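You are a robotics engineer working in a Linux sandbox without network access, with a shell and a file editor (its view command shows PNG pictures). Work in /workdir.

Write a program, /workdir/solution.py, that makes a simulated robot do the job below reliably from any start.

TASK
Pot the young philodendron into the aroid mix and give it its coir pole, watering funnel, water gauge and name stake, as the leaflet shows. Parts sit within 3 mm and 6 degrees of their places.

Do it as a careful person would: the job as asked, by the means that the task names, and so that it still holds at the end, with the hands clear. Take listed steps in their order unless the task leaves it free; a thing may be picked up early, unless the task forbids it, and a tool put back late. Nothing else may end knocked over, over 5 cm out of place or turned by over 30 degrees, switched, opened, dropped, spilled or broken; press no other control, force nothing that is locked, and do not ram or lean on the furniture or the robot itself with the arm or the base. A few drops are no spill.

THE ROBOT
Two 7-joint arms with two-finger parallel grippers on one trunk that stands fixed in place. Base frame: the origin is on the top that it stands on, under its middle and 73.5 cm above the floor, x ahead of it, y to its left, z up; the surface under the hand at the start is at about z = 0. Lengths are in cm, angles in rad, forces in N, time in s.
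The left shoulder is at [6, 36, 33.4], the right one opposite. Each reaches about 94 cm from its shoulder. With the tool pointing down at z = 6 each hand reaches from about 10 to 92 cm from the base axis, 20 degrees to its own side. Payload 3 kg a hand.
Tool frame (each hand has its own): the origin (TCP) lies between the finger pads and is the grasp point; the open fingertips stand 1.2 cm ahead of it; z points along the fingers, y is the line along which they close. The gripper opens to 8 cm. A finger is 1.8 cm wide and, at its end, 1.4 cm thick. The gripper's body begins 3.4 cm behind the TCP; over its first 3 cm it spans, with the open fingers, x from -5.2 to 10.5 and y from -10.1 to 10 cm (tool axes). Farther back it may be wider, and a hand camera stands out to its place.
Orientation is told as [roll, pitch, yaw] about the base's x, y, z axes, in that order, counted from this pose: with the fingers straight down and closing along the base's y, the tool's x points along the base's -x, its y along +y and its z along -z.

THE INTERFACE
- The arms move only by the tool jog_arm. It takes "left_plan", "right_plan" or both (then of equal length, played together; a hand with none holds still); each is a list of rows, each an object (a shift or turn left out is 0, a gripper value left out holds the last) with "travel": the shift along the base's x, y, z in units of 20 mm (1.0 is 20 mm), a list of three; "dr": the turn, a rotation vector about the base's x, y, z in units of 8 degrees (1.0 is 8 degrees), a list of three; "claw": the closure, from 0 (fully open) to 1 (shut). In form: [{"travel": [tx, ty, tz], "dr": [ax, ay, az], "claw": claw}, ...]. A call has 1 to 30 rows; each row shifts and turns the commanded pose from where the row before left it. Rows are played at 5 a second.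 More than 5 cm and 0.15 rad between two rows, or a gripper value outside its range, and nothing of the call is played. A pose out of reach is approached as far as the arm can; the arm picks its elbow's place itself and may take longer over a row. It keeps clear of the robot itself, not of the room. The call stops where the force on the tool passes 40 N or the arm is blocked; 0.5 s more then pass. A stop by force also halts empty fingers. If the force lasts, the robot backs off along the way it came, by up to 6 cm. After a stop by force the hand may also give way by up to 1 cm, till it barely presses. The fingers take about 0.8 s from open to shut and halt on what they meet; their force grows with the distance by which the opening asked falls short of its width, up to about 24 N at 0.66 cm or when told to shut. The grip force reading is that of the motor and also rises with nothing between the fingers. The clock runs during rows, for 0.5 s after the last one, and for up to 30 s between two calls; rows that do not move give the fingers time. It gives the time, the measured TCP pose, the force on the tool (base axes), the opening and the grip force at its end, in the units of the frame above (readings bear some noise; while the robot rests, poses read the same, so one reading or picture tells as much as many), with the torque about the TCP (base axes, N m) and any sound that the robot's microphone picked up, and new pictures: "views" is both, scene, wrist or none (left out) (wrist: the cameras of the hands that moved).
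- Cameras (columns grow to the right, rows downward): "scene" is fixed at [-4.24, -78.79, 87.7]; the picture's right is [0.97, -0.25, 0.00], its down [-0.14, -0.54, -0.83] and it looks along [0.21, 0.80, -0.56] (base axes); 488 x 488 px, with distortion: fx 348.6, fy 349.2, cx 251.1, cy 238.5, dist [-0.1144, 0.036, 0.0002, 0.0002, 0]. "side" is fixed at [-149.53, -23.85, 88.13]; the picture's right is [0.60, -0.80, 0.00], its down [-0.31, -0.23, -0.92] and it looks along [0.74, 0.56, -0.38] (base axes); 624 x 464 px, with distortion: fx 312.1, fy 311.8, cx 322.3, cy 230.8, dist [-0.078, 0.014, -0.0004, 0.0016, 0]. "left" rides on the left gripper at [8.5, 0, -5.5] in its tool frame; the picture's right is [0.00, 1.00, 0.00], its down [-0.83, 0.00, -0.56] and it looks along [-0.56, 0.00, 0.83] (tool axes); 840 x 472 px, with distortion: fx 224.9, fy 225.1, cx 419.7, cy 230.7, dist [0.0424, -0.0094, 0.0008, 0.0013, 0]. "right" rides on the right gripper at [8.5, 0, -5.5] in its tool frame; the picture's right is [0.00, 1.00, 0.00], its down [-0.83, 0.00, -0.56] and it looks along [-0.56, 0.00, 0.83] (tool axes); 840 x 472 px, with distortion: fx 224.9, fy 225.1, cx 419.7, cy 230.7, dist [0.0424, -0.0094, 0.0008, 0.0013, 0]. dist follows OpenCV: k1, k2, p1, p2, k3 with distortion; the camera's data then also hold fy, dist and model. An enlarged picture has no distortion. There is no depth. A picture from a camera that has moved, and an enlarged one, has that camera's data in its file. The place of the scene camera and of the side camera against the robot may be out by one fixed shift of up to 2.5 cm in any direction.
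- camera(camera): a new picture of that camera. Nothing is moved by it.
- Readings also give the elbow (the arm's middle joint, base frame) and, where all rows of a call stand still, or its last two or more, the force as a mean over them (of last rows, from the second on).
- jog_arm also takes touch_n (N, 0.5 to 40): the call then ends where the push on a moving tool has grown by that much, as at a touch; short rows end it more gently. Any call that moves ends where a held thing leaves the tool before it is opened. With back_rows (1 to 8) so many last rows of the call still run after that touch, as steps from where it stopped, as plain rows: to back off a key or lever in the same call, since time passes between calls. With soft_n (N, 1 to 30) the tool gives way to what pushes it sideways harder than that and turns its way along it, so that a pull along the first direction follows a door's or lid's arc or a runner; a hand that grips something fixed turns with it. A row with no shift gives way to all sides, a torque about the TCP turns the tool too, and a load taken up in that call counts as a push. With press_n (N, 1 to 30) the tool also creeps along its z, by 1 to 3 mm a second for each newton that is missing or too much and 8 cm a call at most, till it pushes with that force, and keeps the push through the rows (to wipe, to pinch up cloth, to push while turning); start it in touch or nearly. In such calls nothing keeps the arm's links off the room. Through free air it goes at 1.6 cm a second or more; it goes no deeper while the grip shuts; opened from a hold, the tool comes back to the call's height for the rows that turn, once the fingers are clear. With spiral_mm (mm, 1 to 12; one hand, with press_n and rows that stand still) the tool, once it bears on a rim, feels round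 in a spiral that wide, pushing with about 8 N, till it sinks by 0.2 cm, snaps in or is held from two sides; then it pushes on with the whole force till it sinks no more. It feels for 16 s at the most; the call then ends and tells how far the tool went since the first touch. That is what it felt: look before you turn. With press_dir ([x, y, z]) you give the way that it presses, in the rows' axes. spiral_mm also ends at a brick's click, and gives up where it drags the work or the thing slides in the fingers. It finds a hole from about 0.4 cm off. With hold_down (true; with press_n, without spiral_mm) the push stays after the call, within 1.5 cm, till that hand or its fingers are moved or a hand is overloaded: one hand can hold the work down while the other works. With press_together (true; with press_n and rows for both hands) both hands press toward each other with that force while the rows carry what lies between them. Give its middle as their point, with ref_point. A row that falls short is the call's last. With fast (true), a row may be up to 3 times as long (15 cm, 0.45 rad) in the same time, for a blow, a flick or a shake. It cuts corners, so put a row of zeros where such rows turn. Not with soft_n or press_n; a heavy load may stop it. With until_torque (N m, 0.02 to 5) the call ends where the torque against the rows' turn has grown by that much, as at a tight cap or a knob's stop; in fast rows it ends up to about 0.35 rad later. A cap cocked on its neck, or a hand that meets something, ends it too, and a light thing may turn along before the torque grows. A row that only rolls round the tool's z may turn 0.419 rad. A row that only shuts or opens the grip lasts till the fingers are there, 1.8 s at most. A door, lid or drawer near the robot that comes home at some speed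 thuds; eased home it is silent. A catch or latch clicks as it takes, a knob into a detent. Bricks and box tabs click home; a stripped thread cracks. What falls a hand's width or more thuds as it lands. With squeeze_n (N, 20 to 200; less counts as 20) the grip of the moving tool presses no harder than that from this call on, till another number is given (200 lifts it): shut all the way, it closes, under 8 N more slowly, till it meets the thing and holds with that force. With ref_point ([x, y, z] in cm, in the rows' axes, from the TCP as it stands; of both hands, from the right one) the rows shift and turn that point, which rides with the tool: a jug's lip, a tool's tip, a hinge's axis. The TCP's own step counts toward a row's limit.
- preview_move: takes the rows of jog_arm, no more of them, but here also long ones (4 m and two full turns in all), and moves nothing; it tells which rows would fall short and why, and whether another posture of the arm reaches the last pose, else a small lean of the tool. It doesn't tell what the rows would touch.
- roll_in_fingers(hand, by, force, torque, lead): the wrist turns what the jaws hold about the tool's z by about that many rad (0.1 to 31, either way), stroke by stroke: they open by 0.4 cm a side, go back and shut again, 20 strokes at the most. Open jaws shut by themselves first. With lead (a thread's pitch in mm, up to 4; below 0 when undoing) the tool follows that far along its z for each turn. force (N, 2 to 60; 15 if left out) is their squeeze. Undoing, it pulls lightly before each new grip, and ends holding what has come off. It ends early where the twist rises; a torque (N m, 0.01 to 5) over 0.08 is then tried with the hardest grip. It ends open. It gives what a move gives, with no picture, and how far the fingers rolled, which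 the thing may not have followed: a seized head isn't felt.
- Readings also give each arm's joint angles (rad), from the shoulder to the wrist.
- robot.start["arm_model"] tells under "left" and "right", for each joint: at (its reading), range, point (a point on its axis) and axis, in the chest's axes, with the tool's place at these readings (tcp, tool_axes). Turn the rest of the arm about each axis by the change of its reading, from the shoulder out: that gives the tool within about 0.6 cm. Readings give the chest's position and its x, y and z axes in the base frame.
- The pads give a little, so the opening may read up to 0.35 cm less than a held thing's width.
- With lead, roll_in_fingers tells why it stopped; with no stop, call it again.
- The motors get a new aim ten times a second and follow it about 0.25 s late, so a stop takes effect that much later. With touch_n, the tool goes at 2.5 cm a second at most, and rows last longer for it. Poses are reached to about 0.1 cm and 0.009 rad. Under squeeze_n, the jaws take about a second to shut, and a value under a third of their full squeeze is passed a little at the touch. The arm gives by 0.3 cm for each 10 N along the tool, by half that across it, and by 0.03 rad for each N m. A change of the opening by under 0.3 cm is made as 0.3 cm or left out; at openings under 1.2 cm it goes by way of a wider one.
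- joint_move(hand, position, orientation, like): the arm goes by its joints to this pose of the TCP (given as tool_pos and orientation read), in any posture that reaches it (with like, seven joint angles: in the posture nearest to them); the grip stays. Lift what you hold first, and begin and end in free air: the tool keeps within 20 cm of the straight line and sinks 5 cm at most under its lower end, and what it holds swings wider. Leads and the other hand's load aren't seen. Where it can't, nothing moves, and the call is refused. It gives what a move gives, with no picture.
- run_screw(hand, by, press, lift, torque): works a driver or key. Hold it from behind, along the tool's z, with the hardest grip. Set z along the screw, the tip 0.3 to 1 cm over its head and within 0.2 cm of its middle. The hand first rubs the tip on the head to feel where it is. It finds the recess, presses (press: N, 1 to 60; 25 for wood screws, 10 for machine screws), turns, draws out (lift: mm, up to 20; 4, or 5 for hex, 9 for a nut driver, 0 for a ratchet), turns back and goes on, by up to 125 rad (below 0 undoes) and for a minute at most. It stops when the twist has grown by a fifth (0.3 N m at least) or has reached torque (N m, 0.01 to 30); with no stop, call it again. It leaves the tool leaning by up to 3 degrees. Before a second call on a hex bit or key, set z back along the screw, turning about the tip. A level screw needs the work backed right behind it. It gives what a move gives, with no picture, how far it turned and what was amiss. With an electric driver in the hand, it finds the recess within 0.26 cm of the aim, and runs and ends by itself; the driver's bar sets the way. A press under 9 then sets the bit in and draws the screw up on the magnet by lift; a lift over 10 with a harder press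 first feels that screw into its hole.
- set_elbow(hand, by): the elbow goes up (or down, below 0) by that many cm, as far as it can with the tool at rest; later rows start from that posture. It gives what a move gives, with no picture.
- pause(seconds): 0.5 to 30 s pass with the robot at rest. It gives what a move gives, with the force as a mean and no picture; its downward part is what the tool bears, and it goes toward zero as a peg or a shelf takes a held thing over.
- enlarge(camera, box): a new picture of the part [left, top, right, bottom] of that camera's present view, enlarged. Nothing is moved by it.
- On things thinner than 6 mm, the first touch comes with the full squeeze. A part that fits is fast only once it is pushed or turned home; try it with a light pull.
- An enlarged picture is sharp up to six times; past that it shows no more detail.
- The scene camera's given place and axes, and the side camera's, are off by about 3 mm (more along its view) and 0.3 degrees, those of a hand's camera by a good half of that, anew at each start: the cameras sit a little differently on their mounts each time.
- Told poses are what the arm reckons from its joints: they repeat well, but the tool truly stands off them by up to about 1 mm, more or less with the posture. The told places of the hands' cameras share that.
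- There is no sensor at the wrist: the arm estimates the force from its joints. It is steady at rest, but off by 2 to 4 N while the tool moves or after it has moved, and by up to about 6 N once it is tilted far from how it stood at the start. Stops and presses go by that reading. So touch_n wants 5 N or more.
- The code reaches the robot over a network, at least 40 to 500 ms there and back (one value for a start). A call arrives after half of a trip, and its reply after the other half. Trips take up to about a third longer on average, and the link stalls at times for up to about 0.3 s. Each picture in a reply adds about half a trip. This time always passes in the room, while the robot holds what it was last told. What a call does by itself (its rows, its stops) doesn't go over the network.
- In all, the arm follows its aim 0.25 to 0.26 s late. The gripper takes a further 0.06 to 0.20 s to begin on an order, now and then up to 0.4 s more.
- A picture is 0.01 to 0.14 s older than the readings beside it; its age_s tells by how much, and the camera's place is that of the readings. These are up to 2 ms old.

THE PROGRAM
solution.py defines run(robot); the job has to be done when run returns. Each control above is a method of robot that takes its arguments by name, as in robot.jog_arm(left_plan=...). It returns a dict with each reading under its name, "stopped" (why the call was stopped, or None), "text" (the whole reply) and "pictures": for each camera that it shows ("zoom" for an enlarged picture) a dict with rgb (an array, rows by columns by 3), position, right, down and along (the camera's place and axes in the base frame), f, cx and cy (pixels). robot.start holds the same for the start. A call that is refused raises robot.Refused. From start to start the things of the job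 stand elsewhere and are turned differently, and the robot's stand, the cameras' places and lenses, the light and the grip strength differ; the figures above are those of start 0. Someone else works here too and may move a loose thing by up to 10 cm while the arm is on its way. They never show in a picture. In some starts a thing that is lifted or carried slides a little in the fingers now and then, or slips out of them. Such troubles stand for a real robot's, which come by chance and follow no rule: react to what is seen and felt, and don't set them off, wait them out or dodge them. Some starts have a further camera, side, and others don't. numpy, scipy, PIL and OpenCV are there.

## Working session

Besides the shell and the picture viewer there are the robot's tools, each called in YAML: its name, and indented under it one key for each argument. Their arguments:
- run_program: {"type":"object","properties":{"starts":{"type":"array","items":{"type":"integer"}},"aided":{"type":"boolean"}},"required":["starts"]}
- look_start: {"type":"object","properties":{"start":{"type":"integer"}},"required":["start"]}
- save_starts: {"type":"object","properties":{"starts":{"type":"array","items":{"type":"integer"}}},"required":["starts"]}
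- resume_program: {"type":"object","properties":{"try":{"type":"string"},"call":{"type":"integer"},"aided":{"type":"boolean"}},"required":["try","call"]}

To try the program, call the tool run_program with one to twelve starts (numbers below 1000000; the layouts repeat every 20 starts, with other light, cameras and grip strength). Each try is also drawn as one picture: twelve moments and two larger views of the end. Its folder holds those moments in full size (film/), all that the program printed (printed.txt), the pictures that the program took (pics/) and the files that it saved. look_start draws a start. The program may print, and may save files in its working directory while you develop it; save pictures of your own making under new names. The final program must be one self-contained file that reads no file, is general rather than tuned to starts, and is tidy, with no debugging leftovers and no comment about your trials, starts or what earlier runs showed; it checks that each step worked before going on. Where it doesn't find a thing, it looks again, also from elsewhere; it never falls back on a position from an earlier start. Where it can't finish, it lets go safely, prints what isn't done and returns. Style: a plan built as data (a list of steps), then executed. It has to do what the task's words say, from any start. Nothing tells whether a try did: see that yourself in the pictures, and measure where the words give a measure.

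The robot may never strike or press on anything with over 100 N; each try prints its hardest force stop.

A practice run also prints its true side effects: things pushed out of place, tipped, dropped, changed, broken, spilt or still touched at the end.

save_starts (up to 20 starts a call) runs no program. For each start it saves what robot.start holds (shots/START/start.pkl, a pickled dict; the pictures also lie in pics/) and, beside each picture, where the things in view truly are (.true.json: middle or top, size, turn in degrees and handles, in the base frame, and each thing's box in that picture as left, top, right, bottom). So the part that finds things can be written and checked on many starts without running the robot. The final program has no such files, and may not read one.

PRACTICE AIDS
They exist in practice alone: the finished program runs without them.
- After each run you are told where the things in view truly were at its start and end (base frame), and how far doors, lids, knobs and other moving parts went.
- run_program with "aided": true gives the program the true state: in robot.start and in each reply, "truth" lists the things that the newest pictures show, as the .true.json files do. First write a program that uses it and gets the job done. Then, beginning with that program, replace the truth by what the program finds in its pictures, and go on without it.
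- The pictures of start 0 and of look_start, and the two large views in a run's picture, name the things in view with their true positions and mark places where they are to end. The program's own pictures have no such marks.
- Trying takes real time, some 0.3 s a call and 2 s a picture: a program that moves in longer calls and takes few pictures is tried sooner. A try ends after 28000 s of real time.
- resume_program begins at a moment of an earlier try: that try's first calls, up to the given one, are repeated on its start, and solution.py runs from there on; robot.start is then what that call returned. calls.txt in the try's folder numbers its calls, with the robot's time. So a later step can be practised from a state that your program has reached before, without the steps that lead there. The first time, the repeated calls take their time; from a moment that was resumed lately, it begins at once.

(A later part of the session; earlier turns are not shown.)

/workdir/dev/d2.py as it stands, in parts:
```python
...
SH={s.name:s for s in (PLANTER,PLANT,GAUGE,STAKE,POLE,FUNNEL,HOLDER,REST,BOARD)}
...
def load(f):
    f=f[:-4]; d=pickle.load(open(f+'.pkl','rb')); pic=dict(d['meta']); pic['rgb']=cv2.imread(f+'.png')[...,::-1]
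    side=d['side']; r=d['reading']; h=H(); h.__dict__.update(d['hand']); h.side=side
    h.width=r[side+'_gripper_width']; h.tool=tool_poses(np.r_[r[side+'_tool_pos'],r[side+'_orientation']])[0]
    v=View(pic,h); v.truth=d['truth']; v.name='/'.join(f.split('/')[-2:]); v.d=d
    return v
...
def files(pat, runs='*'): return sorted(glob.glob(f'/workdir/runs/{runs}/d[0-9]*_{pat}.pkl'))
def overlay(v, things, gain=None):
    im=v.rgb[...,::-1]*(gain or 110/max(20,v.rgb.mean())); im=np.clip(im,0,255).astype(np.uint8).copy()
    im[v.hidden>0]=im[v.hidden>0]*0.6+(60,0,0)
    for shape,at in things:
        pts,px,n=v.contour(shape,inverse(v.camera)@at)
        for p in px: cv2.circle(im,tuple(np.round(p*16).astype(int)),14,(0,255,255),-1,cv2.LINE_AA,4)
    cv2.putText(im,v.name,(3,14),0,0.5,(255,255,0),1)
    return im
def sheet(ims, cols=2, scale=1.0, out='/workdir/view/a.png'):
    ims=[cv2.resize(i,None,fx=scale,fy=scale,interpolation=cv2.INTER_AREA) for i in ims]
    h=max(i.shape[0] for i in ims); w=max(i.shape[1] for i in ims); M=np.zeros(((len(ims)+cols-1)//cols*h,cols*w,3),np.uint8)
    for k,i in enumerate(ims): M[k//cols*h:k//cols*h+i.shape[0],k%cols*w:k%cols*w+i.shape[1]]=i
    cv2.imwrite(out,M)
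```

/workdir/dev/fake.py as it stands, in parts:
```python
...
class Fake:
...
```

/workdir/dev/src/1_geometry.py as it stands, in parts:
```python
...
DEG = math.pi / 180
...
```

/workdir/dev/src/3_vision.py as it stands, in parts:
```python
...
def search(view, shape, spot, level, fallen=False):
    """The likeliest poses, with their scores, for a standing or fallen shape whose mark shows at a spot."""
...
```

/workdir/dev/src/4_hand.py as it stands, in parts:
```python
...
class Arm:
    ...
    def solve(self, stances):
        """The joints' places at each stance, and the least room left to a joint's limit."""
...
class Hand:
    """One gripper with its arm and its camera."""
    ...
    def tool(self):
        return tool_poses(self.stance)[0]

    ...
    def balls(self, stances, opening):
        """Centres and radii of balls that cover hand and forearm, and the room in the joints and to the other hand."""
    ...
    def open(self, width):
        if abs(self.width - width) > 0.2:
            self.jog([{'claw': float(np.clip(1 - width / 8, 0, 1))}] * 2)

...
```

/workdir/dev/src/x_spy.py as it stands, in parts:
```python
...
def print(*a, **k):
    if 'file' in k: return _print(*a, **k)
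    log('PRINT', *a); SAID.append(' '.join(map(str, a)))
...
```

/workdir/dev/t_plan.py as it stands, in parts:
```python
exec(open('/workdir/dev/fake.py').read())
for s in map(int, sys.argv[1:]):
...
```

run_program:
  starts: [1,2]
  aided: true

```text
start 1: the program ran to its end; ended at 108 s after 906 calls; force stops 0; side effects: none; picture: runs/030_start1/film.png
truly, at the start (base frame, cm): young philodendron middle [31.9, 11.8, 8.5], turned 131.0 degrees; coir pole section middle [50.7, -14.9, 5.4], turned 141.0 degrees; coir pole section middle [48.8, -35.4, 5.4], turned 96.0 degrees; coir pole section middle [47.9, -27.5, 5.4], turned -80.0 degrees; watering funnel middle [29.8, -46.4, 3.3], turned -129.0 degrees; water gauge middle [42.0, 25.0, 4.8], turned -133.0 degrees; bamboo name stake middle [43.1, 18.5, 4.9], turned -90.0 degrees; leaflet middle [65.6, -12.7, 13.3], turned -88.0 degrees; glazed planter middle [35.0, -11.5, 6.4], turned -90.0 degrees; work board middle [36.2, -11.5, 1.8], turned -90.0 degrees
truly, at the end (base frame, cm): young philodendron middle [31.9, 11.8, 8.5], turned 131.0 degrees; coir pole section middle [50.7, -14.9, 5.4], turned 141.0 degrees; coir pole section middle [48.8, -35.4, 5.4], turned 96.0 degrees; coir pole section middle [47.9, -27.5, 5.4], turned -80.0 degrees; watering funnel middle [29.8, -46.4, 3.3], turned -129.0 degrees; water gauge middle [42.0, 25.0, 4.8], turned -133.0 degrees; bamboo name stake middle [43.1, 18.5, 4.9], turned -90.0 degrees; glazed planter middle [35.0, -11.5, 6.4], turned -90.0 degrees; work board middle [36.2, -11.5, 1.8], turned -90.0 degrees; leaflet middle [65.6, -12.7, 13.3], turned -88.0 degrees
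900

start 2: the program ran to its end; ended at 414 s after 906 calls; force stops 0; side effects: none; picture: runs/030_start2/film.png
truly, at the start (base frame, cm): young philodendron middle [32.2, 15.8, 8.5], turned 23.0 degrees; coir pole section middle [41.5, -15.9, 5.4], turned 136.0 degrees; coir pole section middle [40.3, -39.2, 5.4], turned 17.0 degrees; coir pole section middle [48.6, -7.5, 5.4], turned -130.0 degrees; watering funnel middle [38.2, -28.6, 3.3], turned -143.0 degrees; water gauge middle [46.6, 23.4, 4.8], turned 75.0 degrees; bamboo name stake middle [43.1, 28.5, 4.9], turned -90.0 degrees; leaflet middle [66.2, -6.4, 13.3], turned -89.0 degrees; glazed planter middle [35.0, -1.5, 6.4], turned -90.0 degrees; work board middle [36.2, -1.5, 1.8], turned -90.0 degrees
truly, at the end (base frame, cm): young philodendron middle [32.2, 15.8, 8.5], turned 23.0 degrees; coir pole section middle [41.5, -15.9, 5.4], turned 136.0 degrees; coir pole section middle [40.3, -39.2, 5.4], turned 17.0 degrees; coir pole section middle [48.6, -7.5, 5.4], turned -130.0 degrees; watering funnel middle [38.2, -28.6, 3.3], turned -143.0 degrees; water gauge middle [46.6, 23.4, 4.8], turned 75.0 degrees; bamboo name stake middle [43.1, 28.5, 4.9], turned -90.0 degrees; glazed planter middle [35.0, -1.5, 6.4], turned -90.0 degrees; work board middle [36.2, -1.5, 1.8], turned -90.0 degrees; leaflet middle [66.2, -6.4, 13.3], turned -89.0 degrees
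900
```

```bash
cd /workdir; cat > dev/t_prev.py <<'E'
exec(open('/workdir/dev/fake.py').read())
import re, collections
D=[]
for s in (1,2):
    data,am,st=pickle.load(open(f'runs/030_start{s}/prev.pkl','rb'))
    D+=data
c=collections.Counter()
for side,path,text,keys in D:
    t=re.sub(r'[-\d.]+','#',text); t=re.sub(r'(#, )+#','#',t); c[t[:230]]+=1
for k,v in c.most_common(30): print(v,k)
print(D[0][3])
E
python dev/t_prev.py
```

```text
1611 every row is in reach
24 left hand would fall short: row # (row #: the arm would meet the other arm; short by # cm and # rad; no clear posture reaches the last pose from here; it does with the tool turned by [#] rad about the base axes)
24 right hand would fall short: row # (row #: the arm would meet the robot's body; short by # cm and # rad; no clear posture reaches the last pose from here; it does with the tool turned by [#] rad about the base axes)
22 right hand would fall short: row # (row #: the arm would meet the other arm; short by # cm and # rad; no clear posture reaches the last pose from here; it does with the tool turned by [#] rad about the base axes)
17 left hand would fall short: row # (row #: the arm would meet the other arm; short by # cm and # rad; no clear posture reaches the last pose from here)
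12 right hand would fall short: row # (row #: the arm would meet the other arm; short by # cm and # rad; no clear posture reaches the last pose from here)
11 left hand would fall short: row # (row #: joint # at its end (# is at the shoulder); short by # cm and # rad; no clear posture reaches the last pose from here; it does with the tool turned by [#] rad about the base axes)
11 right hand would fall short: row # (row #: joint # at its end (# is at the shoulder); short by # cm and # rad; no clear posture reaches the last pose from here; it does with the tool turned by [#] rad about the base axes)
8 left hand would fall short: row # (row #: the arm would meet the robot's body; short by # cm and # rad; no clear posture reaches the last pose from here; it does with the tool turned by [#] rad about the base axes)
7 left hand would fall short: row # (row #: the arm would meet the robot's body; short by # cm and # rad; another posture of the arm reaches the last pose)
7 right hand would fall short: row # (row #: the arm would meet the robot's body; short by # cm and # rad; no clear posture reaches the last pose from here)
7 right hand would fall short: row # (row #: the arm would meet the robot's body; short by # cm and # rad; another posture of the arm reaches the last pose)
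6 left hand would fall short: row # (row #: joint # at its end (# is at the shoulder); short by # cm and # rad; another posture of the arm reaches the last pose)
6 right hand would fall short: row # (row #: joint # at its end (# is at the shoulder); short by # cm and # rad; no clear posture reaches the last pose from here)
5 left hand would fall short: row # (row #: joint # at its end (# is at the shoulder); short by # cm and # rad; no clear posture reaches the last pose from here)
4 left hand would fall short: row # (row #: the arm would meet the robot's body; short by # cm and # rad; no clear posture reaches the last pose from here)
4 left hand would fall short: row # (row #: the arm is stretched; short by # cm and # rad; no clear posture reaches the last pose from here; it does with the tool turned by [#] rad about the base axes)
4 right hand would fall short: row # (row #: joint # at its end (# is at the shoulder); short by # cm and # rad; another posture of the arm reaches the last pose)
2 left hand would fall short: row # (row #: the arm is stretched; short by # cm and # rad; no clear posture reaches the last pose from here)
2 right hand would fall short: row # (row #: the arm is stretched; short by # cm and # rad; no clear posture reaches the last pose from here)
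2 right hand would fall short: row # (row #: the arm would meet the other arm; short by # cm and # rad; another posture of the arm reaches the last pose)
2 left hand would fall short: row # (row #: the arm would meet the other arm; short by # cm and # rad; another posture of the arm reaches the last pose)
2 right hand would fall short: row # (row #: the arm is stretched; short by # cm and # rad; no clear posture reaches the last pose from here; it does with the tool turned by [#] rad about the base axes)
['stopped', 'text', 'every row is in reach', 'truth', 'pictures']
```

View /workdir/start0/pics/000_side.png

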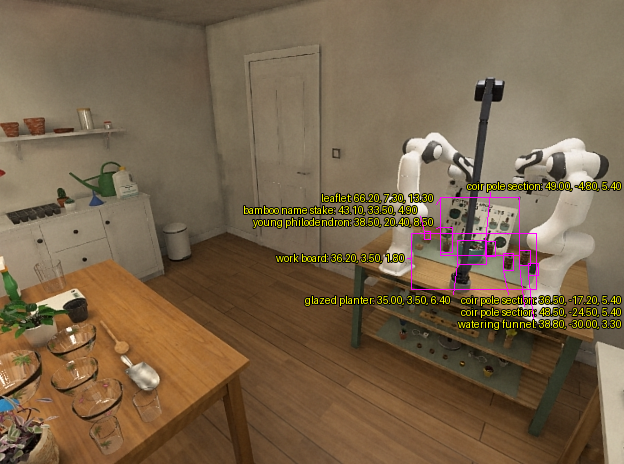

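```bash
cd /workdir; cat >> dev/t_prev.py <<'E'
f=Fake(); f.start=pickle.load(open('/workdir/shots/1/start.pkl','rb'))
H={s:Hand(f,s) for s in ('left','right')}
rows=[]
for side,path,text,keys in D:
    h=H[side]; m=re.search(r'short: row (\d+)',text); first=int(m.group(1)) if m else 99
    why='ok' if not m else 'other' if 'other arm' in text else 'body' if 'body' in text else 'joint' if 'joint' in text else 'far'
    c,r,room=h.balls(path,8); jr=h.arm.solve(path)[1]
    for i in range(1,min(first,10)+1):
        rows.append((why if i==first else 'ok',c[i]*(1,h.outward,1),jr[i],path[i],h.outward,room[i]))
pickle.dump((rows,r),open('/tmp/prev_rows.pkl','wb'))
def gap(c,p,top): return (np.hypot(np.hypot(c[:,0]-p[0],c[:,1]-p[1]),np.maximum(0,c[:,2]-top))-r).min()
for why in ('other','body','joint','far'):
    print(why)
    for w,c,jr,st,o,room in [x for x in rows if x[0]==why][:22]:
        print('  ',st[:3]*(1,o,1),(st[3:]/DEG).round(),'jr %.2f room %.2f'%(jr,room),'other %.1f own %.1f mast %.1f'%(gap(c,(6,-36),66),gap(c[:-8],(6,36),34) if 0 else gap(c,(6,36),34),gap(c,(0,0),120)))
ok=[x for x in rows if x[0]=='ok']
for name,p,top in (('other',(6,-36),66),('own',(6,36),34),('mast',(0,0),120)):
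    g=np.array([gap(x[1],p,top) for x in ok]); print(name,np.sort(g)[:30:2])
print('jr ok',np.percentile([x[2] for x in ok],[0,.1,.5,1,2,5]))
E
python dev/t_prev.py | tail -92 | cut -c1-140
```

```text
4 left hand would fall short: row # (row #: the arm is stretched; short by # cm and # rad; no clear posture reaches the last pose from here;
4 right hand would fall short: row # (row #: joint # at its end (# is at the shoulder); short by # cm and # rad; another posture of the arm 
2 left hand would fall short: row # (row #: the arm is stretched; short by # cm and # rad; no clear posture reaches the last pose from here)
2 right hand would fall short: row # (row #: the arm is stretched; short by # cm and # rad; no clear posture reaches the last pose from here
2 right hand would fall short: row # (row #: the arm would meet the other arm; short by # cm and # rad; another posture of the arm reaches t
2 left hand would fall short: row # (row #: the arm would meet the other arm; short by # cm and # rad; another posture of the arm reaches th
2 right hand would fall short: row # (row #: the arm is stretched; short by # cm and # rad; no clear posture reaches the last pose from here
['stopped', 'text', 'every row is in reach', 'truth', 'pictures']
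other
   [ 19.  -27.8  30.7] [-17. -18. -97.] jr 0.68 room 0.50 other 10.1 own 25.1 mast 11.2
   [ 17.9 -20.6  33.5] [-4. -2. 20.] jr 0.31 room 0.31 other 10.7 own 25.1 mast 6.3
   [ 20.7 -14.3  29.9] [ -13.   45. -202.] jr 0.72 room 0.72 other 13.3 own 23.9 mast 1.7
   [ 18.9 -16.1  30. ] [  -8.   10. -226.] jr 0.71 room 0.71 other 12.4 own 24.6 mast 5.5
   [ 24.2 -18.9  29. ] [  -1.   46. -128.] jr 1.22 room 0.26 other 4.5 own 25.2 mast 5.9
   [ 25.  -28.3  38.6] [   4.   60. -163.] jr 1.26 room 0.06 other -1.8 own 25.2 mast 1.4
   [ 18.2 -23.8  15.9] [  -4.  -36. -242.] jr 0.85 room 0.05 other 5.5 own 25.4 mast 10.7
   [ 24.6 -23.   26.3] [  1. -33.   4.] jr 0.14 room 0.14 other 8.4 own 25.1 mast 6.6
   [21.4 -3.5 18.6] [  -6.   59. -108.] jr 1.11 room 0.74 other 13.1 own 25.2 mast 9.1
   [ 18.  -22.5  36.2] [  6. -27.  -1.] jr 0.33 room 0.33 other 4.2 own 25.1 mast 2.8
   [ 19.7 -19.5  29.4] [  6. -16. -44.] jr 0.60 room 0.60 other 10.3 own 24.8 mast 6.2
   [ 23.2 -16.4  15.5] [  -7.   24. -181.] jr 0.67 room 0.67 other 12.4 own 25.0 mast 8.5
   [ 18.9 -20.2  26.4] [-10.  12. -92.] jr 1.07 room 0.60 other 11.3 own 25.1 mast 10.3
   [ 24.2 -21.6  24.8] [ 10. -51. -15.] jr 0.03 room 0.03 other 7.2 own 25.1 mast 4.1
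   [ 16.2 -34.   41.6] [  2.  -1. -59.] jr 1.00 room 0.02 other 0.2 own 25.2 mast 6.1
   [ 22.5 -13.8  14.6] [   2.   42. -115.] jr 1.18 room 0.51 other 8.2 own 25.2 mast 8.0
   [ 17.9 -21.   31.8] [ -6. -10. -71.] jr 0.60 room 0.60 other 11.0 own 25.1 mast 7.1
   [ 23.6 -16.5  23.4] [  -0.   40. -123.] jr 1.27 room 0.42 other 7.4 own 25.2 mast 7.4
   [ 32.3 -26.8  15.6] [-15. -40.   4.] jr -0.18 room -0.18 other 13.2 own 25.2 mast 11.3
   [ 21.6 -25.1  21.5] [  5. -12. -89.] jr 0.37 room 0.37 other 10.5 own 25.1 mast 9.9
   [ 28.3 -15.6  26.8] [  -2.   49. -162.] jr 1.01 room 0.65 other 10.8 own 25.1 mast 6.4
   [18.3 -8.7 17.5] [  -2.   55. -100.] jr 1.15 room 0.51 other 8.6 own 25.2 mast 8.2
body
   [35.7 10.2  9.1] [  2. -63.  66.] jr -0.77 room -0.77 other 30.7 own 24.5 mast 17.7
   [36.3 26.5 36.6] [ -4. -42.  -6.] jr -0.12 room -0.12 other 57.6 own 6.6 mast 28.8
   [34.7 25.9 23. ] [  5. -24. -62.] jr -0.16 room -0.16 other 59.5 own 5.7 mast 31.2
   [ 22.3 -11.8   5.4] [  -3.  -55. -289.] jr 0.32 room 0.32 other 6.8 own 25.4 mast 7.9
   [ 17.2 -26.2  13.2] [  -5.   40. -268.] jr -0.03 room -0.03 other 9.3 own 25.3 mast 14.0
   [ 16.8 -25.    3.6] [ -6. -34. -66.] jr -0.59 room -0.59 other 7.7 own 24.9 mast 4.0
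   [26.8 36.6 33.6] [  1. -38.  53.] jr -0.11 room -0.11 other 57.6 own 7.1 mast 25.3
   [25.1 16.5 24.3] [  -1.   20. -198.] jr -0.19 room -0.19 other 45.3 own 4.7 mast 17.5
   [21.  -6.4 22.7] [  7. -50.  48.] jr -0.56 room -0.56 other 11.1 own 25.1 mast 4.9
   [ 15.1 -20.2  11.8] [  2.  51. -47.] jr 0.82 room 0.18 other 6.8 own 25.4 mast 13.5
   [29.6 36.1 26.9] [  4.  -9. -13.] jr -0.13 room -0.13 other 64.7 own 6.4 mast 30.3
   [ 22.  -24.5   6.2] [  3. -18. -33.] jr 0.26 room 0.26 other 7.8 own 25.3 mast 9.1
   [20.1  0.4 16.6] [-11. -47. -21.] jr 0.14 room 0.14 other 21.8 own 21.0 mast -2.6
   [32.4 32.7 31.2] [ -1. -31.  53.] jr -0.10 room -0.10 other 64.9 own 7.3 mast 31.5
   [20.7 25.6 10.9] [ -7.  49. -50.] jr 0.01 room 0.01 other 58.6 own 8.9 mast 28.7
   [33.8 25.1 16.6] [ 11. -52.  31.] jr -0.95 room -0.95 other 58.2 own 2.0 mast 27.7
   [15.2 18.2 30.1] [ -6.  66. 135.] jr 0.15 room 0.15 other 37.0 own 11.2 mast 0.5
   [17.6 -3.5 25.1] [  3. -53. -17.] jr 0.04 room 0.04 other 20.2 own 20.6 mast -4.9
   [ 26.5 -14.9  13.9] [  3. -48.   6.] jr -0.03 room -0.03 other 15.2 own 23.1 mast -2.1
   [23.6 26.1 33. ] [ -2.  42. 145.] jr -0.12 room -0.12 other 49.4 own 6.9 mast 16.2
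   [25.8 15.2 16. ] [ -4.   3. 219.] jr -0.07 room -0.07 other 44.7 own 8.5 mast 19.7
   [18.4 41.8 10.9] [ 3. 56. 32.] jr 0.06 room 0.06 other 64.9 own 8.6 mast 30.8
joint
   [26.7 24.7 23.3] [-5. 22. 84.] jr -0.22 room -0.22 other 55.5 own 3.6 mast 29.0
   [25.8 23.2 19.7] [   5.   -5. -100.] jr -0.23 room -0.23 other 57.3 own 3.3 mast 26.9
   [39.4 37.8 29.4] [   1.   56. -132.] jr -0.04 room -0.04 other 59.0 own 9.1 mast 27.6
   [17.3 14.1 16.4] [-1. -6. 13.] jr -0.19 room -0.19 other 41.0 own 4.9 mast 12.2
   [ 45.4 -24.7  26.3] [ -1. -50.  66.] jr -1.00 room -1.00 other 17.9 own 25.4 mast 12.5
   [34.  33.4 30.3] [ -1. -25. -12.] jr -0.14 room -0.14 other 63.9 own 6.1 mast 30.7
   [17.4 16.4 10.9] [-10.  39.  33.] jr -0.10 room -0.10 other 48.5 own 7.5 mast 18.1
   [29.9 26.  34.8] [   8.   66. -150.] jr -0.25 room -0.25 other 49.9 own 2.7 mast 16.6
   [34.5 28.2 23. ] [ -1. -19.   3.] jr -0.16 room -0.16 other 58.5 own 5.5 mast 28.7
   [39.3 32.4 25.4] [ -8. -38. -19.] jr -0.17 room -0.17 other 66.0 own 5.3 mast 34.1
   [29.2 17.6 23.8] [  5. -27. -40.] jr -0.24 room -0.24 other 48.2 own 3.0 mast 21.8
   [31.6 25.4 19.9] [   0.   52. -158.] jr -0.23 room -0.23 other 50.6 own 3.5 mast 19.3
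   [21.3 35.4  9.1] [-1. 46. 56.] jr -0.01 room -0.01 other 57.4 own 9.9 mast 27.2
   [19.7 28.5 33.1] [  3. -42. -61.] jr -0.01 room -0.01 other 47.3 own 5.6 mast 14.7
   [ 16.  -14.9  11.3] [  3.  60. 266.] jr -0.31 room -0.31 other 19.6 own 22.2 mast 5.4
   [20.7 17.7 26. ] [ -8.  10. 172.] jr -0.18 room -0.18 other 45.6 own 4.9 mast 18.7
   [21.  26.2 20.2] [  4.   9. 112.] jr -0.23 room -0.23 other 55.3 own 3.5 mast 23.7
   [30.4 37.  11.4] [  4.  54. 122.] jr -0.07 room -0.07 other 54.2 own 8.7 mast 25.6
   [28.2 27.5 23.4] [  1.  53. 130.] jr -0.12 room -0.12 other 45.9 own 6.8 mast 16.9
   [35.1 25.1 21.3] [ -1. -30.  14.] jr -0.25 room -0.25 other 56.2 own 2.8 mast 27.8
   [24.1  5.6  7.5] [ -3.  58. 235.] jr -0.25 room -0.25 other 38.5 own 11.6 mast 13.1
   [25.5 29.2 31.4] [  0. -13.  16.] jr -0.08 room -0.08 other 56.7 own 8.0 mast 27.5
far
   [ 48.8 -21.3  37.8] [ -0.  18. -58.] jr -1.00 room -1.00 other 35.1 own 25.4 mast 20.4
   [ 37.  -27.   16.5] [  -0.  -47. -193.] jr -1.00 room -1.00 other 28.6 own 25.1 mast 17.5
   [ 44.2 -24.8  24.1] [ 2. 42.  0.] jr -1.00 room -1.00 other 34.1 own 25.6 mast 23.1
   [ 47.7 -11.3  24. ] [ 4. 56. 39.] jr -1.00 room -1.00 other 40.2 own 25.6 mast 23.7
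   [ 45.8 -18.8  16.3] [ -2. -58. 195.] jr -1.00 room -1.00 other 39.1 own 20.6 mast 18.7
   [ 34.4 -22.7  26.4] [   9.  -38. -270.] jr -1.00 room -1.00 other 20.3 own 25.5 mast 13.1
   [ 33.7 -16.7  24.3] [  3.  57. -65.] jr 0.55 room 0.15 other 22.4 own 25.6 mast 14.2
   [ 27.3 -22.7  12.7] [  0.  64. -91.] jr -1.00 room -1.00 other 10.7 own 24.9 mast 8.2
   [ 35.8 -21.6  13.1] [-4. 70.  7.] jr -1.00 room -1.00 other 28.9 own 25.7 mast 24.5
   [49.3 -1.9  3.9] [-0. 61. 46.] jr 0.27 room 0.27 other 45.2 own 25.5 mast 26.2
other [0.6 0.7 3.5 4.6 5.7 6.8 7.1 7.7 8.  8.3 8.5 8.6 8.7 8.7 8.9]
own [2.4 3.8 5.1 5.8 6.  6.6 6.7 6.8 6.8 6.9 7.  7.1 7.1 7.3 7.4]
mast [-6.4 -4.3 -4.1 -3.8 -3.7 -3.6 -2.4 -2.  -1.7 -1.6 -1.4 -1.  -0.5 -0.2  0.1]
jr ok [-1.4 -0.7 -0.2 -0.1 -0.   0.1]
```

```bash
cd /workdir; grep -h -E "held fit|HELD|GRASP|LOWER|PRINT" runs/028_start1/log.txt | sed -n 1,40p | cut -c1-200
```

```text
[15 p3] GRASP 0s left philodendron tilt 0 at [31.79 11.78  8.45] grip 0 [31. 12. 15.] [ 0. 10. 54.] -> planter0 [ 30. -12.  20.] [  -0.   10. -168.]
[31 p7]     held fit 0.40 foot [-0.08  0.   -0.06] swing 0.8 before err [-0.08  0.01 -0.15] tilt 1.0/1 yaw 126.0/128.0
[31 p7] HELD slid 0.00 err [-0.08  0.01 -0.15] tilt 1.0/1 yaw 126.0/128.0
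[35 p7] PRINT DEV dropped philodendron [30.44 -5.84 27.8 ]
[35 p7] PRINT philodendron: the left hand was stopped: the held thing left the tool
[121 p20] GRASP 49s None
[163 p25] GRASP 32s None
[187 p27] GRASP 27s None
[247 p35] PRINT HOPELESS philodendron no philodendron was found
[256 p36] GRASP 2s left gauge tilt 0 at [41.86 25.06  4.64] grip 0 [42. 25.  7.] [  0.  10. -60.] -> planter0 [ 36. -16.  13.] [  0.  10. -60.]
[272 p40]     held fit 0.57 foot [0.02 0.   0.03] swing 0.4 before err [ 0.01 -0.05 -0.04] tilt 0.0/1
[272 p40] HELD slid 0.00 err [ 0.01 -0.05 -0.04] tilt 0.0/1
[276 p40] PRINT DEV dropped water gauge [38.87  2.63 21.99]
[276 p40] PRINT water gauge: the left hand was stopped: the held thing left the tool
[284 p41] GRASP 7s right gauge tilt 93 at [43.81  6.7   1.9 ] grip 1 [45.  6.  2.] [ -0.  18. -22.] -> board93 [ 37. -33.   2.] [ -0.  18. -22.]
[299 p44]     held fit 0.60 foot [ 0.14  0.   -0.11] swing 1.3 before err [0.11 0.   0.  ] tilt 93.2/93
[299 p44] HELD slid -0.07 err [0.   0.04 0.06] tilt 94.4/93
[304 p45]     held fit 0.62 foot [-0.  0. -0.] swing 0.1 before err [ 0.02  0.02 -0.02] tilt 92.8/91
[304 p45] HELD slid -0.06 err [ 0.02  0.02 -0.02] tilt 92.9/91
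[308 p45] LOWER gauge gap 0.02 [0.05 0.03]
[316 p46] GRASP 14s right gauge tilt 93 at [ 34.94 -32.53   1.9 ] grip 1 [ 37. -33.   2.] [ -0.  18. -21.] -> board93 [37.  7.  2.] [-0. 18. 24.]
[329 p49]     held fit 0.62 foot [ 0.1   0.   -0.11] swing 0.9 before err [ 0.12 -0.03 -0.04] tilt 93.0/92
[329 p49] HELD slid -0.08 err [ 0.05 -0.01  0.04] tilt 93.9/92
[334 p50]     held fit 0.56 foot [ 0.01  0.   -0.01] swing 0.1 before err [0.01 0.05 0.  ] tilt 93.1/92
[334 p50] HELD slid -0.08 err [0.   0.04 0.01] tilt 93.2/92
[338 p50] LOWER gauge gap 0.03 [ 0.07 -0.03]
[347 p51] GRASP 1s left gauge tilt 93 at [34.84  6.56  1.9 ] grip 1 [36.  7.  2.] [  -0.  -23. -156.] -> board0 [34.  7.  6.] [   0.   70. -201.]
[361 p54]     held fit 0.44 foot [-0.5   0.    0.36] swing 0.5 before err [-0.01  0.01 -0.22] tilt 92.8/92
[361 p54] HELD slid 0.17 err [-0.56 -0.24 -0.39] tilt 93.2/92
[366 p55]     held fit 0.39 foot [0.37 0.   0.55] swing 8.5 before err [ 0.31 -0.1  -0.59] tilt 0.2/1
[366 p55] HELD slid 0.48 err [ 0.38 -0.12 -0.47] tilt 8.7/1
[371 p55] LOWER gauge gap -0.52 [-0.03 -0.04]
[376 p55] PRINT water gauge: the left hand was stopped: it fell short of its goal
[381 p55] PRINT water gauge: the left hand was stopped: it fell short of its goal
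[386 p55] PRINT water gauge: the left hand was stopped: it fell short of its goal
[391 p55] PRINT water gauge: the left hand was stopped: it fell short of its goal
[395 p55] PRINT water gauge: the left hand was stopped: it fell short of its goal
[400 p55] PRINT water gauge: the left hand was stopped: it fell short of its goal
[404 p55] PRINT water gauge: the left hand was stopped: it fell short of its goal
[408 p55] PRINT water gauge: the left hand was stopped: it fell short of its goal
```

```bash
cd /workdir; for s in 2 4 10 13 18; do echo == $s; grep -h -E "held fit|GRASP|LOWER|PRINT" runs/028_start$s/log.txt | awk '/dropped water/{f=1} /dropped name/{f=0} f' | head -14 | cut -c1-170; done
```

```text
== 2
[336 p45] PRINT DEV dropped water gauge [41.09  7.36 22.07]
[336 p45] PRINT water gauge: the left hand was stopped: the held thing left the tool
[344 p46] GRASP 2s left gauge tilt 0 at [43.04 13.05  4.64] grip 0 [43. 13.  7.] [-0. 10. 15.] -> planter0 [36. -6. 13.] [-0. 10. 15.]
[360 p50]     held fit 0.70 foot [ 0.03  0.   -0.02] swing 0.0 before err [ 0.    0.07 -0.06] tilt 0.5/0
[367 p52]     held fit 0.66 foot [ 0.06  0.   -0.05] swing 0.0 before err [ 0.07  0.05 -0.1 ] tilt 0.1/0
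[372 p52] LOWER gauge gap -0.03 [0.01 0.04]
[382 p54] GRASP 0s left stake tilt 0 at [42.82 28.43  4.84] grip 0 [43. 29.  7.] [ -0.  20. -90.] -> planter0 [36.  4. 13.] [ -0.  20. -90.]
[398 p58]     held fit 0.72 foot [-0.02  0.    0.04] swing 0.0 before err [-0.04  0.04 -0.1 ] tilt 0.0/0 yaw -89.9/-90.0
== 4
[212 p32] PRINT DEV dropped water gauge [35.15 13.46 22.06]
[212 p32] PRINT water gauge: the left hand was stopped: the held thing left the tool
[220 p33] GRASP 2s left gauge tilt 0 at [34.87 19.44  4.64] grip 0 [35. 19.  7.] [ 0. 10.  0.] -> planter0 [37. -6. 13.] [ 0. 10. 15.]
[236 p37]     held fit 0.70 foot [ 0.03  0.   -0.01] swing 0.1 before err [ 0.11  0.02 -0.08] tilt 0.0/0
[243 p39]     held fit 0.67 foot [ 0.07  0.   -0.05] swing 0.0 before err [0.12 0.05 0.03] tilt 0.3/0
[248 p39] LOWER gauge gap -0.06 [ 0.05 -0.05]
[258 p41] GRASP 0s left stake tilt 0 at [42.98 28.6   4.84] grip 0 [43. 29.  7.] [  0.  20. -87.] -> planter0 [36.  4. 13.] [  0.  20. -90.]
[274 p45]     held fit 0.62 foot [-0.01  0.    0.04] swing 0.0 before err [-0.03  0.04 -0.04] tilt 0.0/0 yaw -90.0/-90.0
== 10
[127 p23] PRINT DEV dropped water gauge [36.61 12.61 22.19]
[127 p23] PRINT water gauge: the left hand was stopped: the held thing left the tool
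[135 p24] GRASP 2s left gauge tilt 0 at [38.76 18.77  4.64] grip 0 [39. 19.  7.] [ 0. 20. 30.] -> planter0 [32. -1. 13.] [-0. 20.  0.]
[151 p28]     held fit 0.80 foot [0.01 0.   0.05] swing 0.3 before err [ 0.02  0.02 -0.03] tilt 0.1/0
[158 p30]     held fit 0.68 foot [0.02 0.   0.05] swing 0.4 before err [-0.02  0.05  0.  ] tilt 0.1/0
[163 p30] LOWER gauge gap -0.02 [0.03 0.07]
[173 p32] GRASP 0s left stake tilt 0 at [37.83 33.45  4.84] grip 0 [38. 34.  7.] [ 0. 50. 90.] -> planter0 [31.  9. 13.] [ 0. 50. 90.]
[189 p36]     held fit 0.69 foot [ 0.1   0.   -0.08] swing 0.0 before err [-0.01 -0.07 -0.12] tilt 0.0/0 yaw -89.9/-90.0
== 13
[320 p43] PRINT DEV dropped water gauge [35.26 18.07 22.16]
[320 p43] PRINT water gauge: the left hand was stopped: the held thing left the tool
[328 p44] GRASP 4s None
[341 p45] GRASP 5s None
[354 p46] GRASP 10s right gauge tilt 93 at [32.   33.29  1.9 ] grip 1 [31. 35.  2.] [  0.  -2. 109.] -> board93 [34. 17.  2.] [  0.  -2. 154.]
[370 p49]     held fit 0.50 foot [ 0.01  0.   -0.05] swing 0.6 before err [ 0.07  0.05 -0.05] tilt 92.9/93
[375 p50]     held fit 0.48 foot [-0.02  0.   -0.01] swing 0.3 before err [ 0.01  0.07 -0.05] tilt 92.7/93
[380 p50] LOWER gauge gap -0.04 [ 0.08 -0.  ]
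[389 p51] GRASP 2s right gauge tilt 93 at [34.97 16.09  1.9 ] grip 1 [33. 17.  2.] [ -0.  48. 154.] -> board0 [36. 16.  6.] [  0. -45. 199.]
[394 p51] PRINT water gauge: the right hand was stopped: it fell short of its goal
[405 p52] GRASP 10s left gauge tilt 93 at [34.91 16.16  1.9 ] grip 1 [33. 17.  2.] [  0.  12. -26.] -> board93 [ 31. -22.   2.] [  0.  12. -26.]
[418 p55]     held fit 0.56 foot [-0.19  0.    0.1 ] swing 0.1 before err [-0.18  0.08 -0.09] tilt 93.0/93
[423 p56]     held fit 0.54 foot [ 0.04  0.   -0.06] swing 0.6 before err [-0.12 -0.01 -0.22] tilt 93.0/93
[427 p56] LOWER gauge gap -0.13 [ 0.03 -0.04]
== 18
[160 p28] PRINT DEV dropped water gauge [34.17 14.52 22.04]
[160 p28] PRINT water gauge: the left hand was stopped: the held thing left the tool
[169 p29] GRASP 2s left gauge tilt 0 at [35.1  20.56  4.64] grip 0 [35. 21.  7.] [ 0. 20. 30.] -> planter0 [32. -1. 13.] [-0. 20. -0.]
[185 p33]     held fit 0.82 foot [0.02 0.   0.02] swing 0.1 before err [-0.01  0.03 -0.09] tilt 0.0/0
[192 p35]     held fit 0.78 foot [0.03 0.   0.01] swing 0.1 before err [ 0.03  0.01 -0.01] tilt 0.4/0
[197 p35] LOWER gauge gap -0.07 [0.07 0.02]
[207 p37] GRASP 0s left stake tilt 0 at [37.9  33.56  4.84] grip 0 [38. 34.  7.] [-0. 50. 90.] -> planter0 [31.  9. 13.] [-0. 50. 90.]
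[223 p41]     held fit 0.68 foot [ 0.11  0.   -0.09] swing 0.0 before err [-0.05 -0.06 -0.09] tilt 0.1/0 yaw -90.0/-90.0
```

```bash
cd /workdir; cat > dev/t_tmp.py <<'E'
exec(open('/workdir/dev/d2.py').read())
ims=[]
for f in files('*','028_start1'):
    if int(f.split('/')[-1][1:4]) in (52,53,54,55):
        v=load(f); L=v.hand.load
        th=[(SH[L[0]],v.hand.tool@L[1])] if L else [(SH[n],at) for n,at,d,fit in v.d['bench'] if 'gauge' in n]
        ims.append(overlay(v,th)); print(f,[t for t in v.truth if 'gauge' in t['name']][0]['centre'])
sheet(ims,2,0.8)
E
python dev/t_tmp.py; dev/L 028_start1 347 376
```

```text
/workdir/runs/028_start1/d052_sight_gauge.pkl [35.1, 6.5, 1.9]
/workdir/runs/028_start1/d053_sight_gauge.pkl [35.1, 6.5, 1.9]
/workdir/runs/028_start1/d054_held_gauge.pkl [35.0, 6.6, 5.3]
/workdir/runs/028_start1/d055_held_gauge.pkl [34.7, 6.6, 8.6]
[347 p51] stock 4.6s 
[347 p51] GRASP 1s left gauge tilt 93 at [34.84  6.56  1.9 ] grip 1 [36.  7.  2.] [  -0.  -23. -156.] -> board0 [34.  7.  6.] [   0.   70. -201.]
[348 p51] jog l 30 [41.25  7.02 37.95] [  -0.2  -14.2 -132.2] w 8.0 F [-1.2, 0.7, 2.4] 
[349 p51] jog l 6 [38.58  8.12 37.89] [  -0.2  -22.8 -155.7] w 8.0 F [-0.7, -0.5, 3.7] 
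[350 p51] jog l 12 [38.59  8.25  7.94] [  -0.3  -22.8 -155.6] w 8.0 F [-1.1, 0.4, 3.8] 
[351 p51] jog l 2 [38.58  8.27  7.98] [   0.2  -23.1 -155.7] w 3.5 F [-1.5, 0.2, 3.0] 
[353 p52] SIGHT gauge True [31.74  4.99  2.03] err [ 0.17  0.13 -0.07] tilt 93.0/93 
[354 p52] jog l 6 [37.74  7.78  5.11] [  -0.3  -22.9 -155.1] w 3.5 F [-0.9, 1.4, 5.1] 
[356 p53] SIGHT gauge True [31.49  4.96  1.94] err [-0.06  0.08 -0.17] tilt 93.0/93 
[357 p53] jog l 6 [36.55  7.27  2.36] [   0.   -23.2 -155.2] w 3.52 F [0.3, -0.8, 7.7] 
[358 p53] jog l 4 [36.54  7.28  2.36] [  -0.1  -23.  -155.2] w 1.52 F [-2.0, -0.7, 8.9] 
[359 p53] jog l 6 [36.49  7.3   5.73] [  -0.1  -23.1 -155.2] w 1.52 F [-1.7, -0.3, 1.1] 
[361 p54]     held fit 0.44 foot [-0.5   0.    0.36] swing 0.5 before err [-0.01  0.01 -0.22] tilt 92.8/92
[361 p54] HELD slid 0.17 err [-0.56 -0.24 -0.39] tilt 93.2/92
[362 p54] jog l 5 [36.48  7.31 11.72] [  -0.1  -23.  -155.2] w 1.52 F [-1.3, -1.3, 1.6] 
[363 p54] jog l 25 [34.11  6.79 11.74] [ -0.3  69.9 159. ] w 1.52 F [-3.2, -1.0, 3.7] 
[364 p54] jog l 1 [34.15  6.86 10.22] [  0.9  70.5 160.2] w 1.52 F [-4.3, -0.2, 4.9] 
[366 p55]     held fit 0.39 foot [0.37 0.   0.55] swing 8.5 before err [ 0.31 -0.1  -0.59] tilt 0.2/1
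[366 p55] HELD slid 0.48 err [ 0.38 -0.12 -0.47] tilt 8.7/1
[367 p55] jog l 4 [34.33  6.74 10.22] [  0.9  61.7 160.2] w 1.52 F [-2.9, 0.6, 4.1] 
[368 p55] jog l 5 [34.39  6.68  7.58] [ -0.1  61.7 159.3] w 1.52 F [-2.0, -0.6, 5.8] 
[370 p55] jog l 1 [34.39  6.71  7.58] [  1.   61.7 160.3] w 1.52 F [-3.4, -0.9, 4.4] 
[371 p55] jog l 10 [34.32  6.7   6.5 ] [  0.9  61.7 160.3] w 1.52 F [-2.2, 0.5, 6.6] stopped in row 10 (left hand): the force on the tool changed by as much as 
[371 p55] LOWER gauge gap -0.52 [-0.03 -0.04]
[372 p55] jog l 2 [34.32  6.7   6.49] [  0.9  61.7 160.2] w 3.02 F [-1.9, 0.5, 5.9] 
[373 p55] jog l 9 [29.42  8.61  9.28] [  1.   61.7 160.3] w 3.02 F [-1.4, -0.6, 3.5] 
[374 p55] jog l 11 [29.38  8.61 38.05] [  0.1  61.7 159.5] w 3.02 F [-2.1, 2.4, 2.2] 
[375 p55] jog l 30 [32.61  7.77 37.92] [   1.1   58.9 -177.4] w 3.02 F [-2.4, 1.9, 4.1] 
[376 p55] jog l 9 [32.81  7.82 37.81] [   1.3   59.4 -176.8] w 3.02 F [-2.1, 0.5, 2.4] 
[376 p55] PRINT water gauge: the left hand was stopped: it fell short of its goal
```

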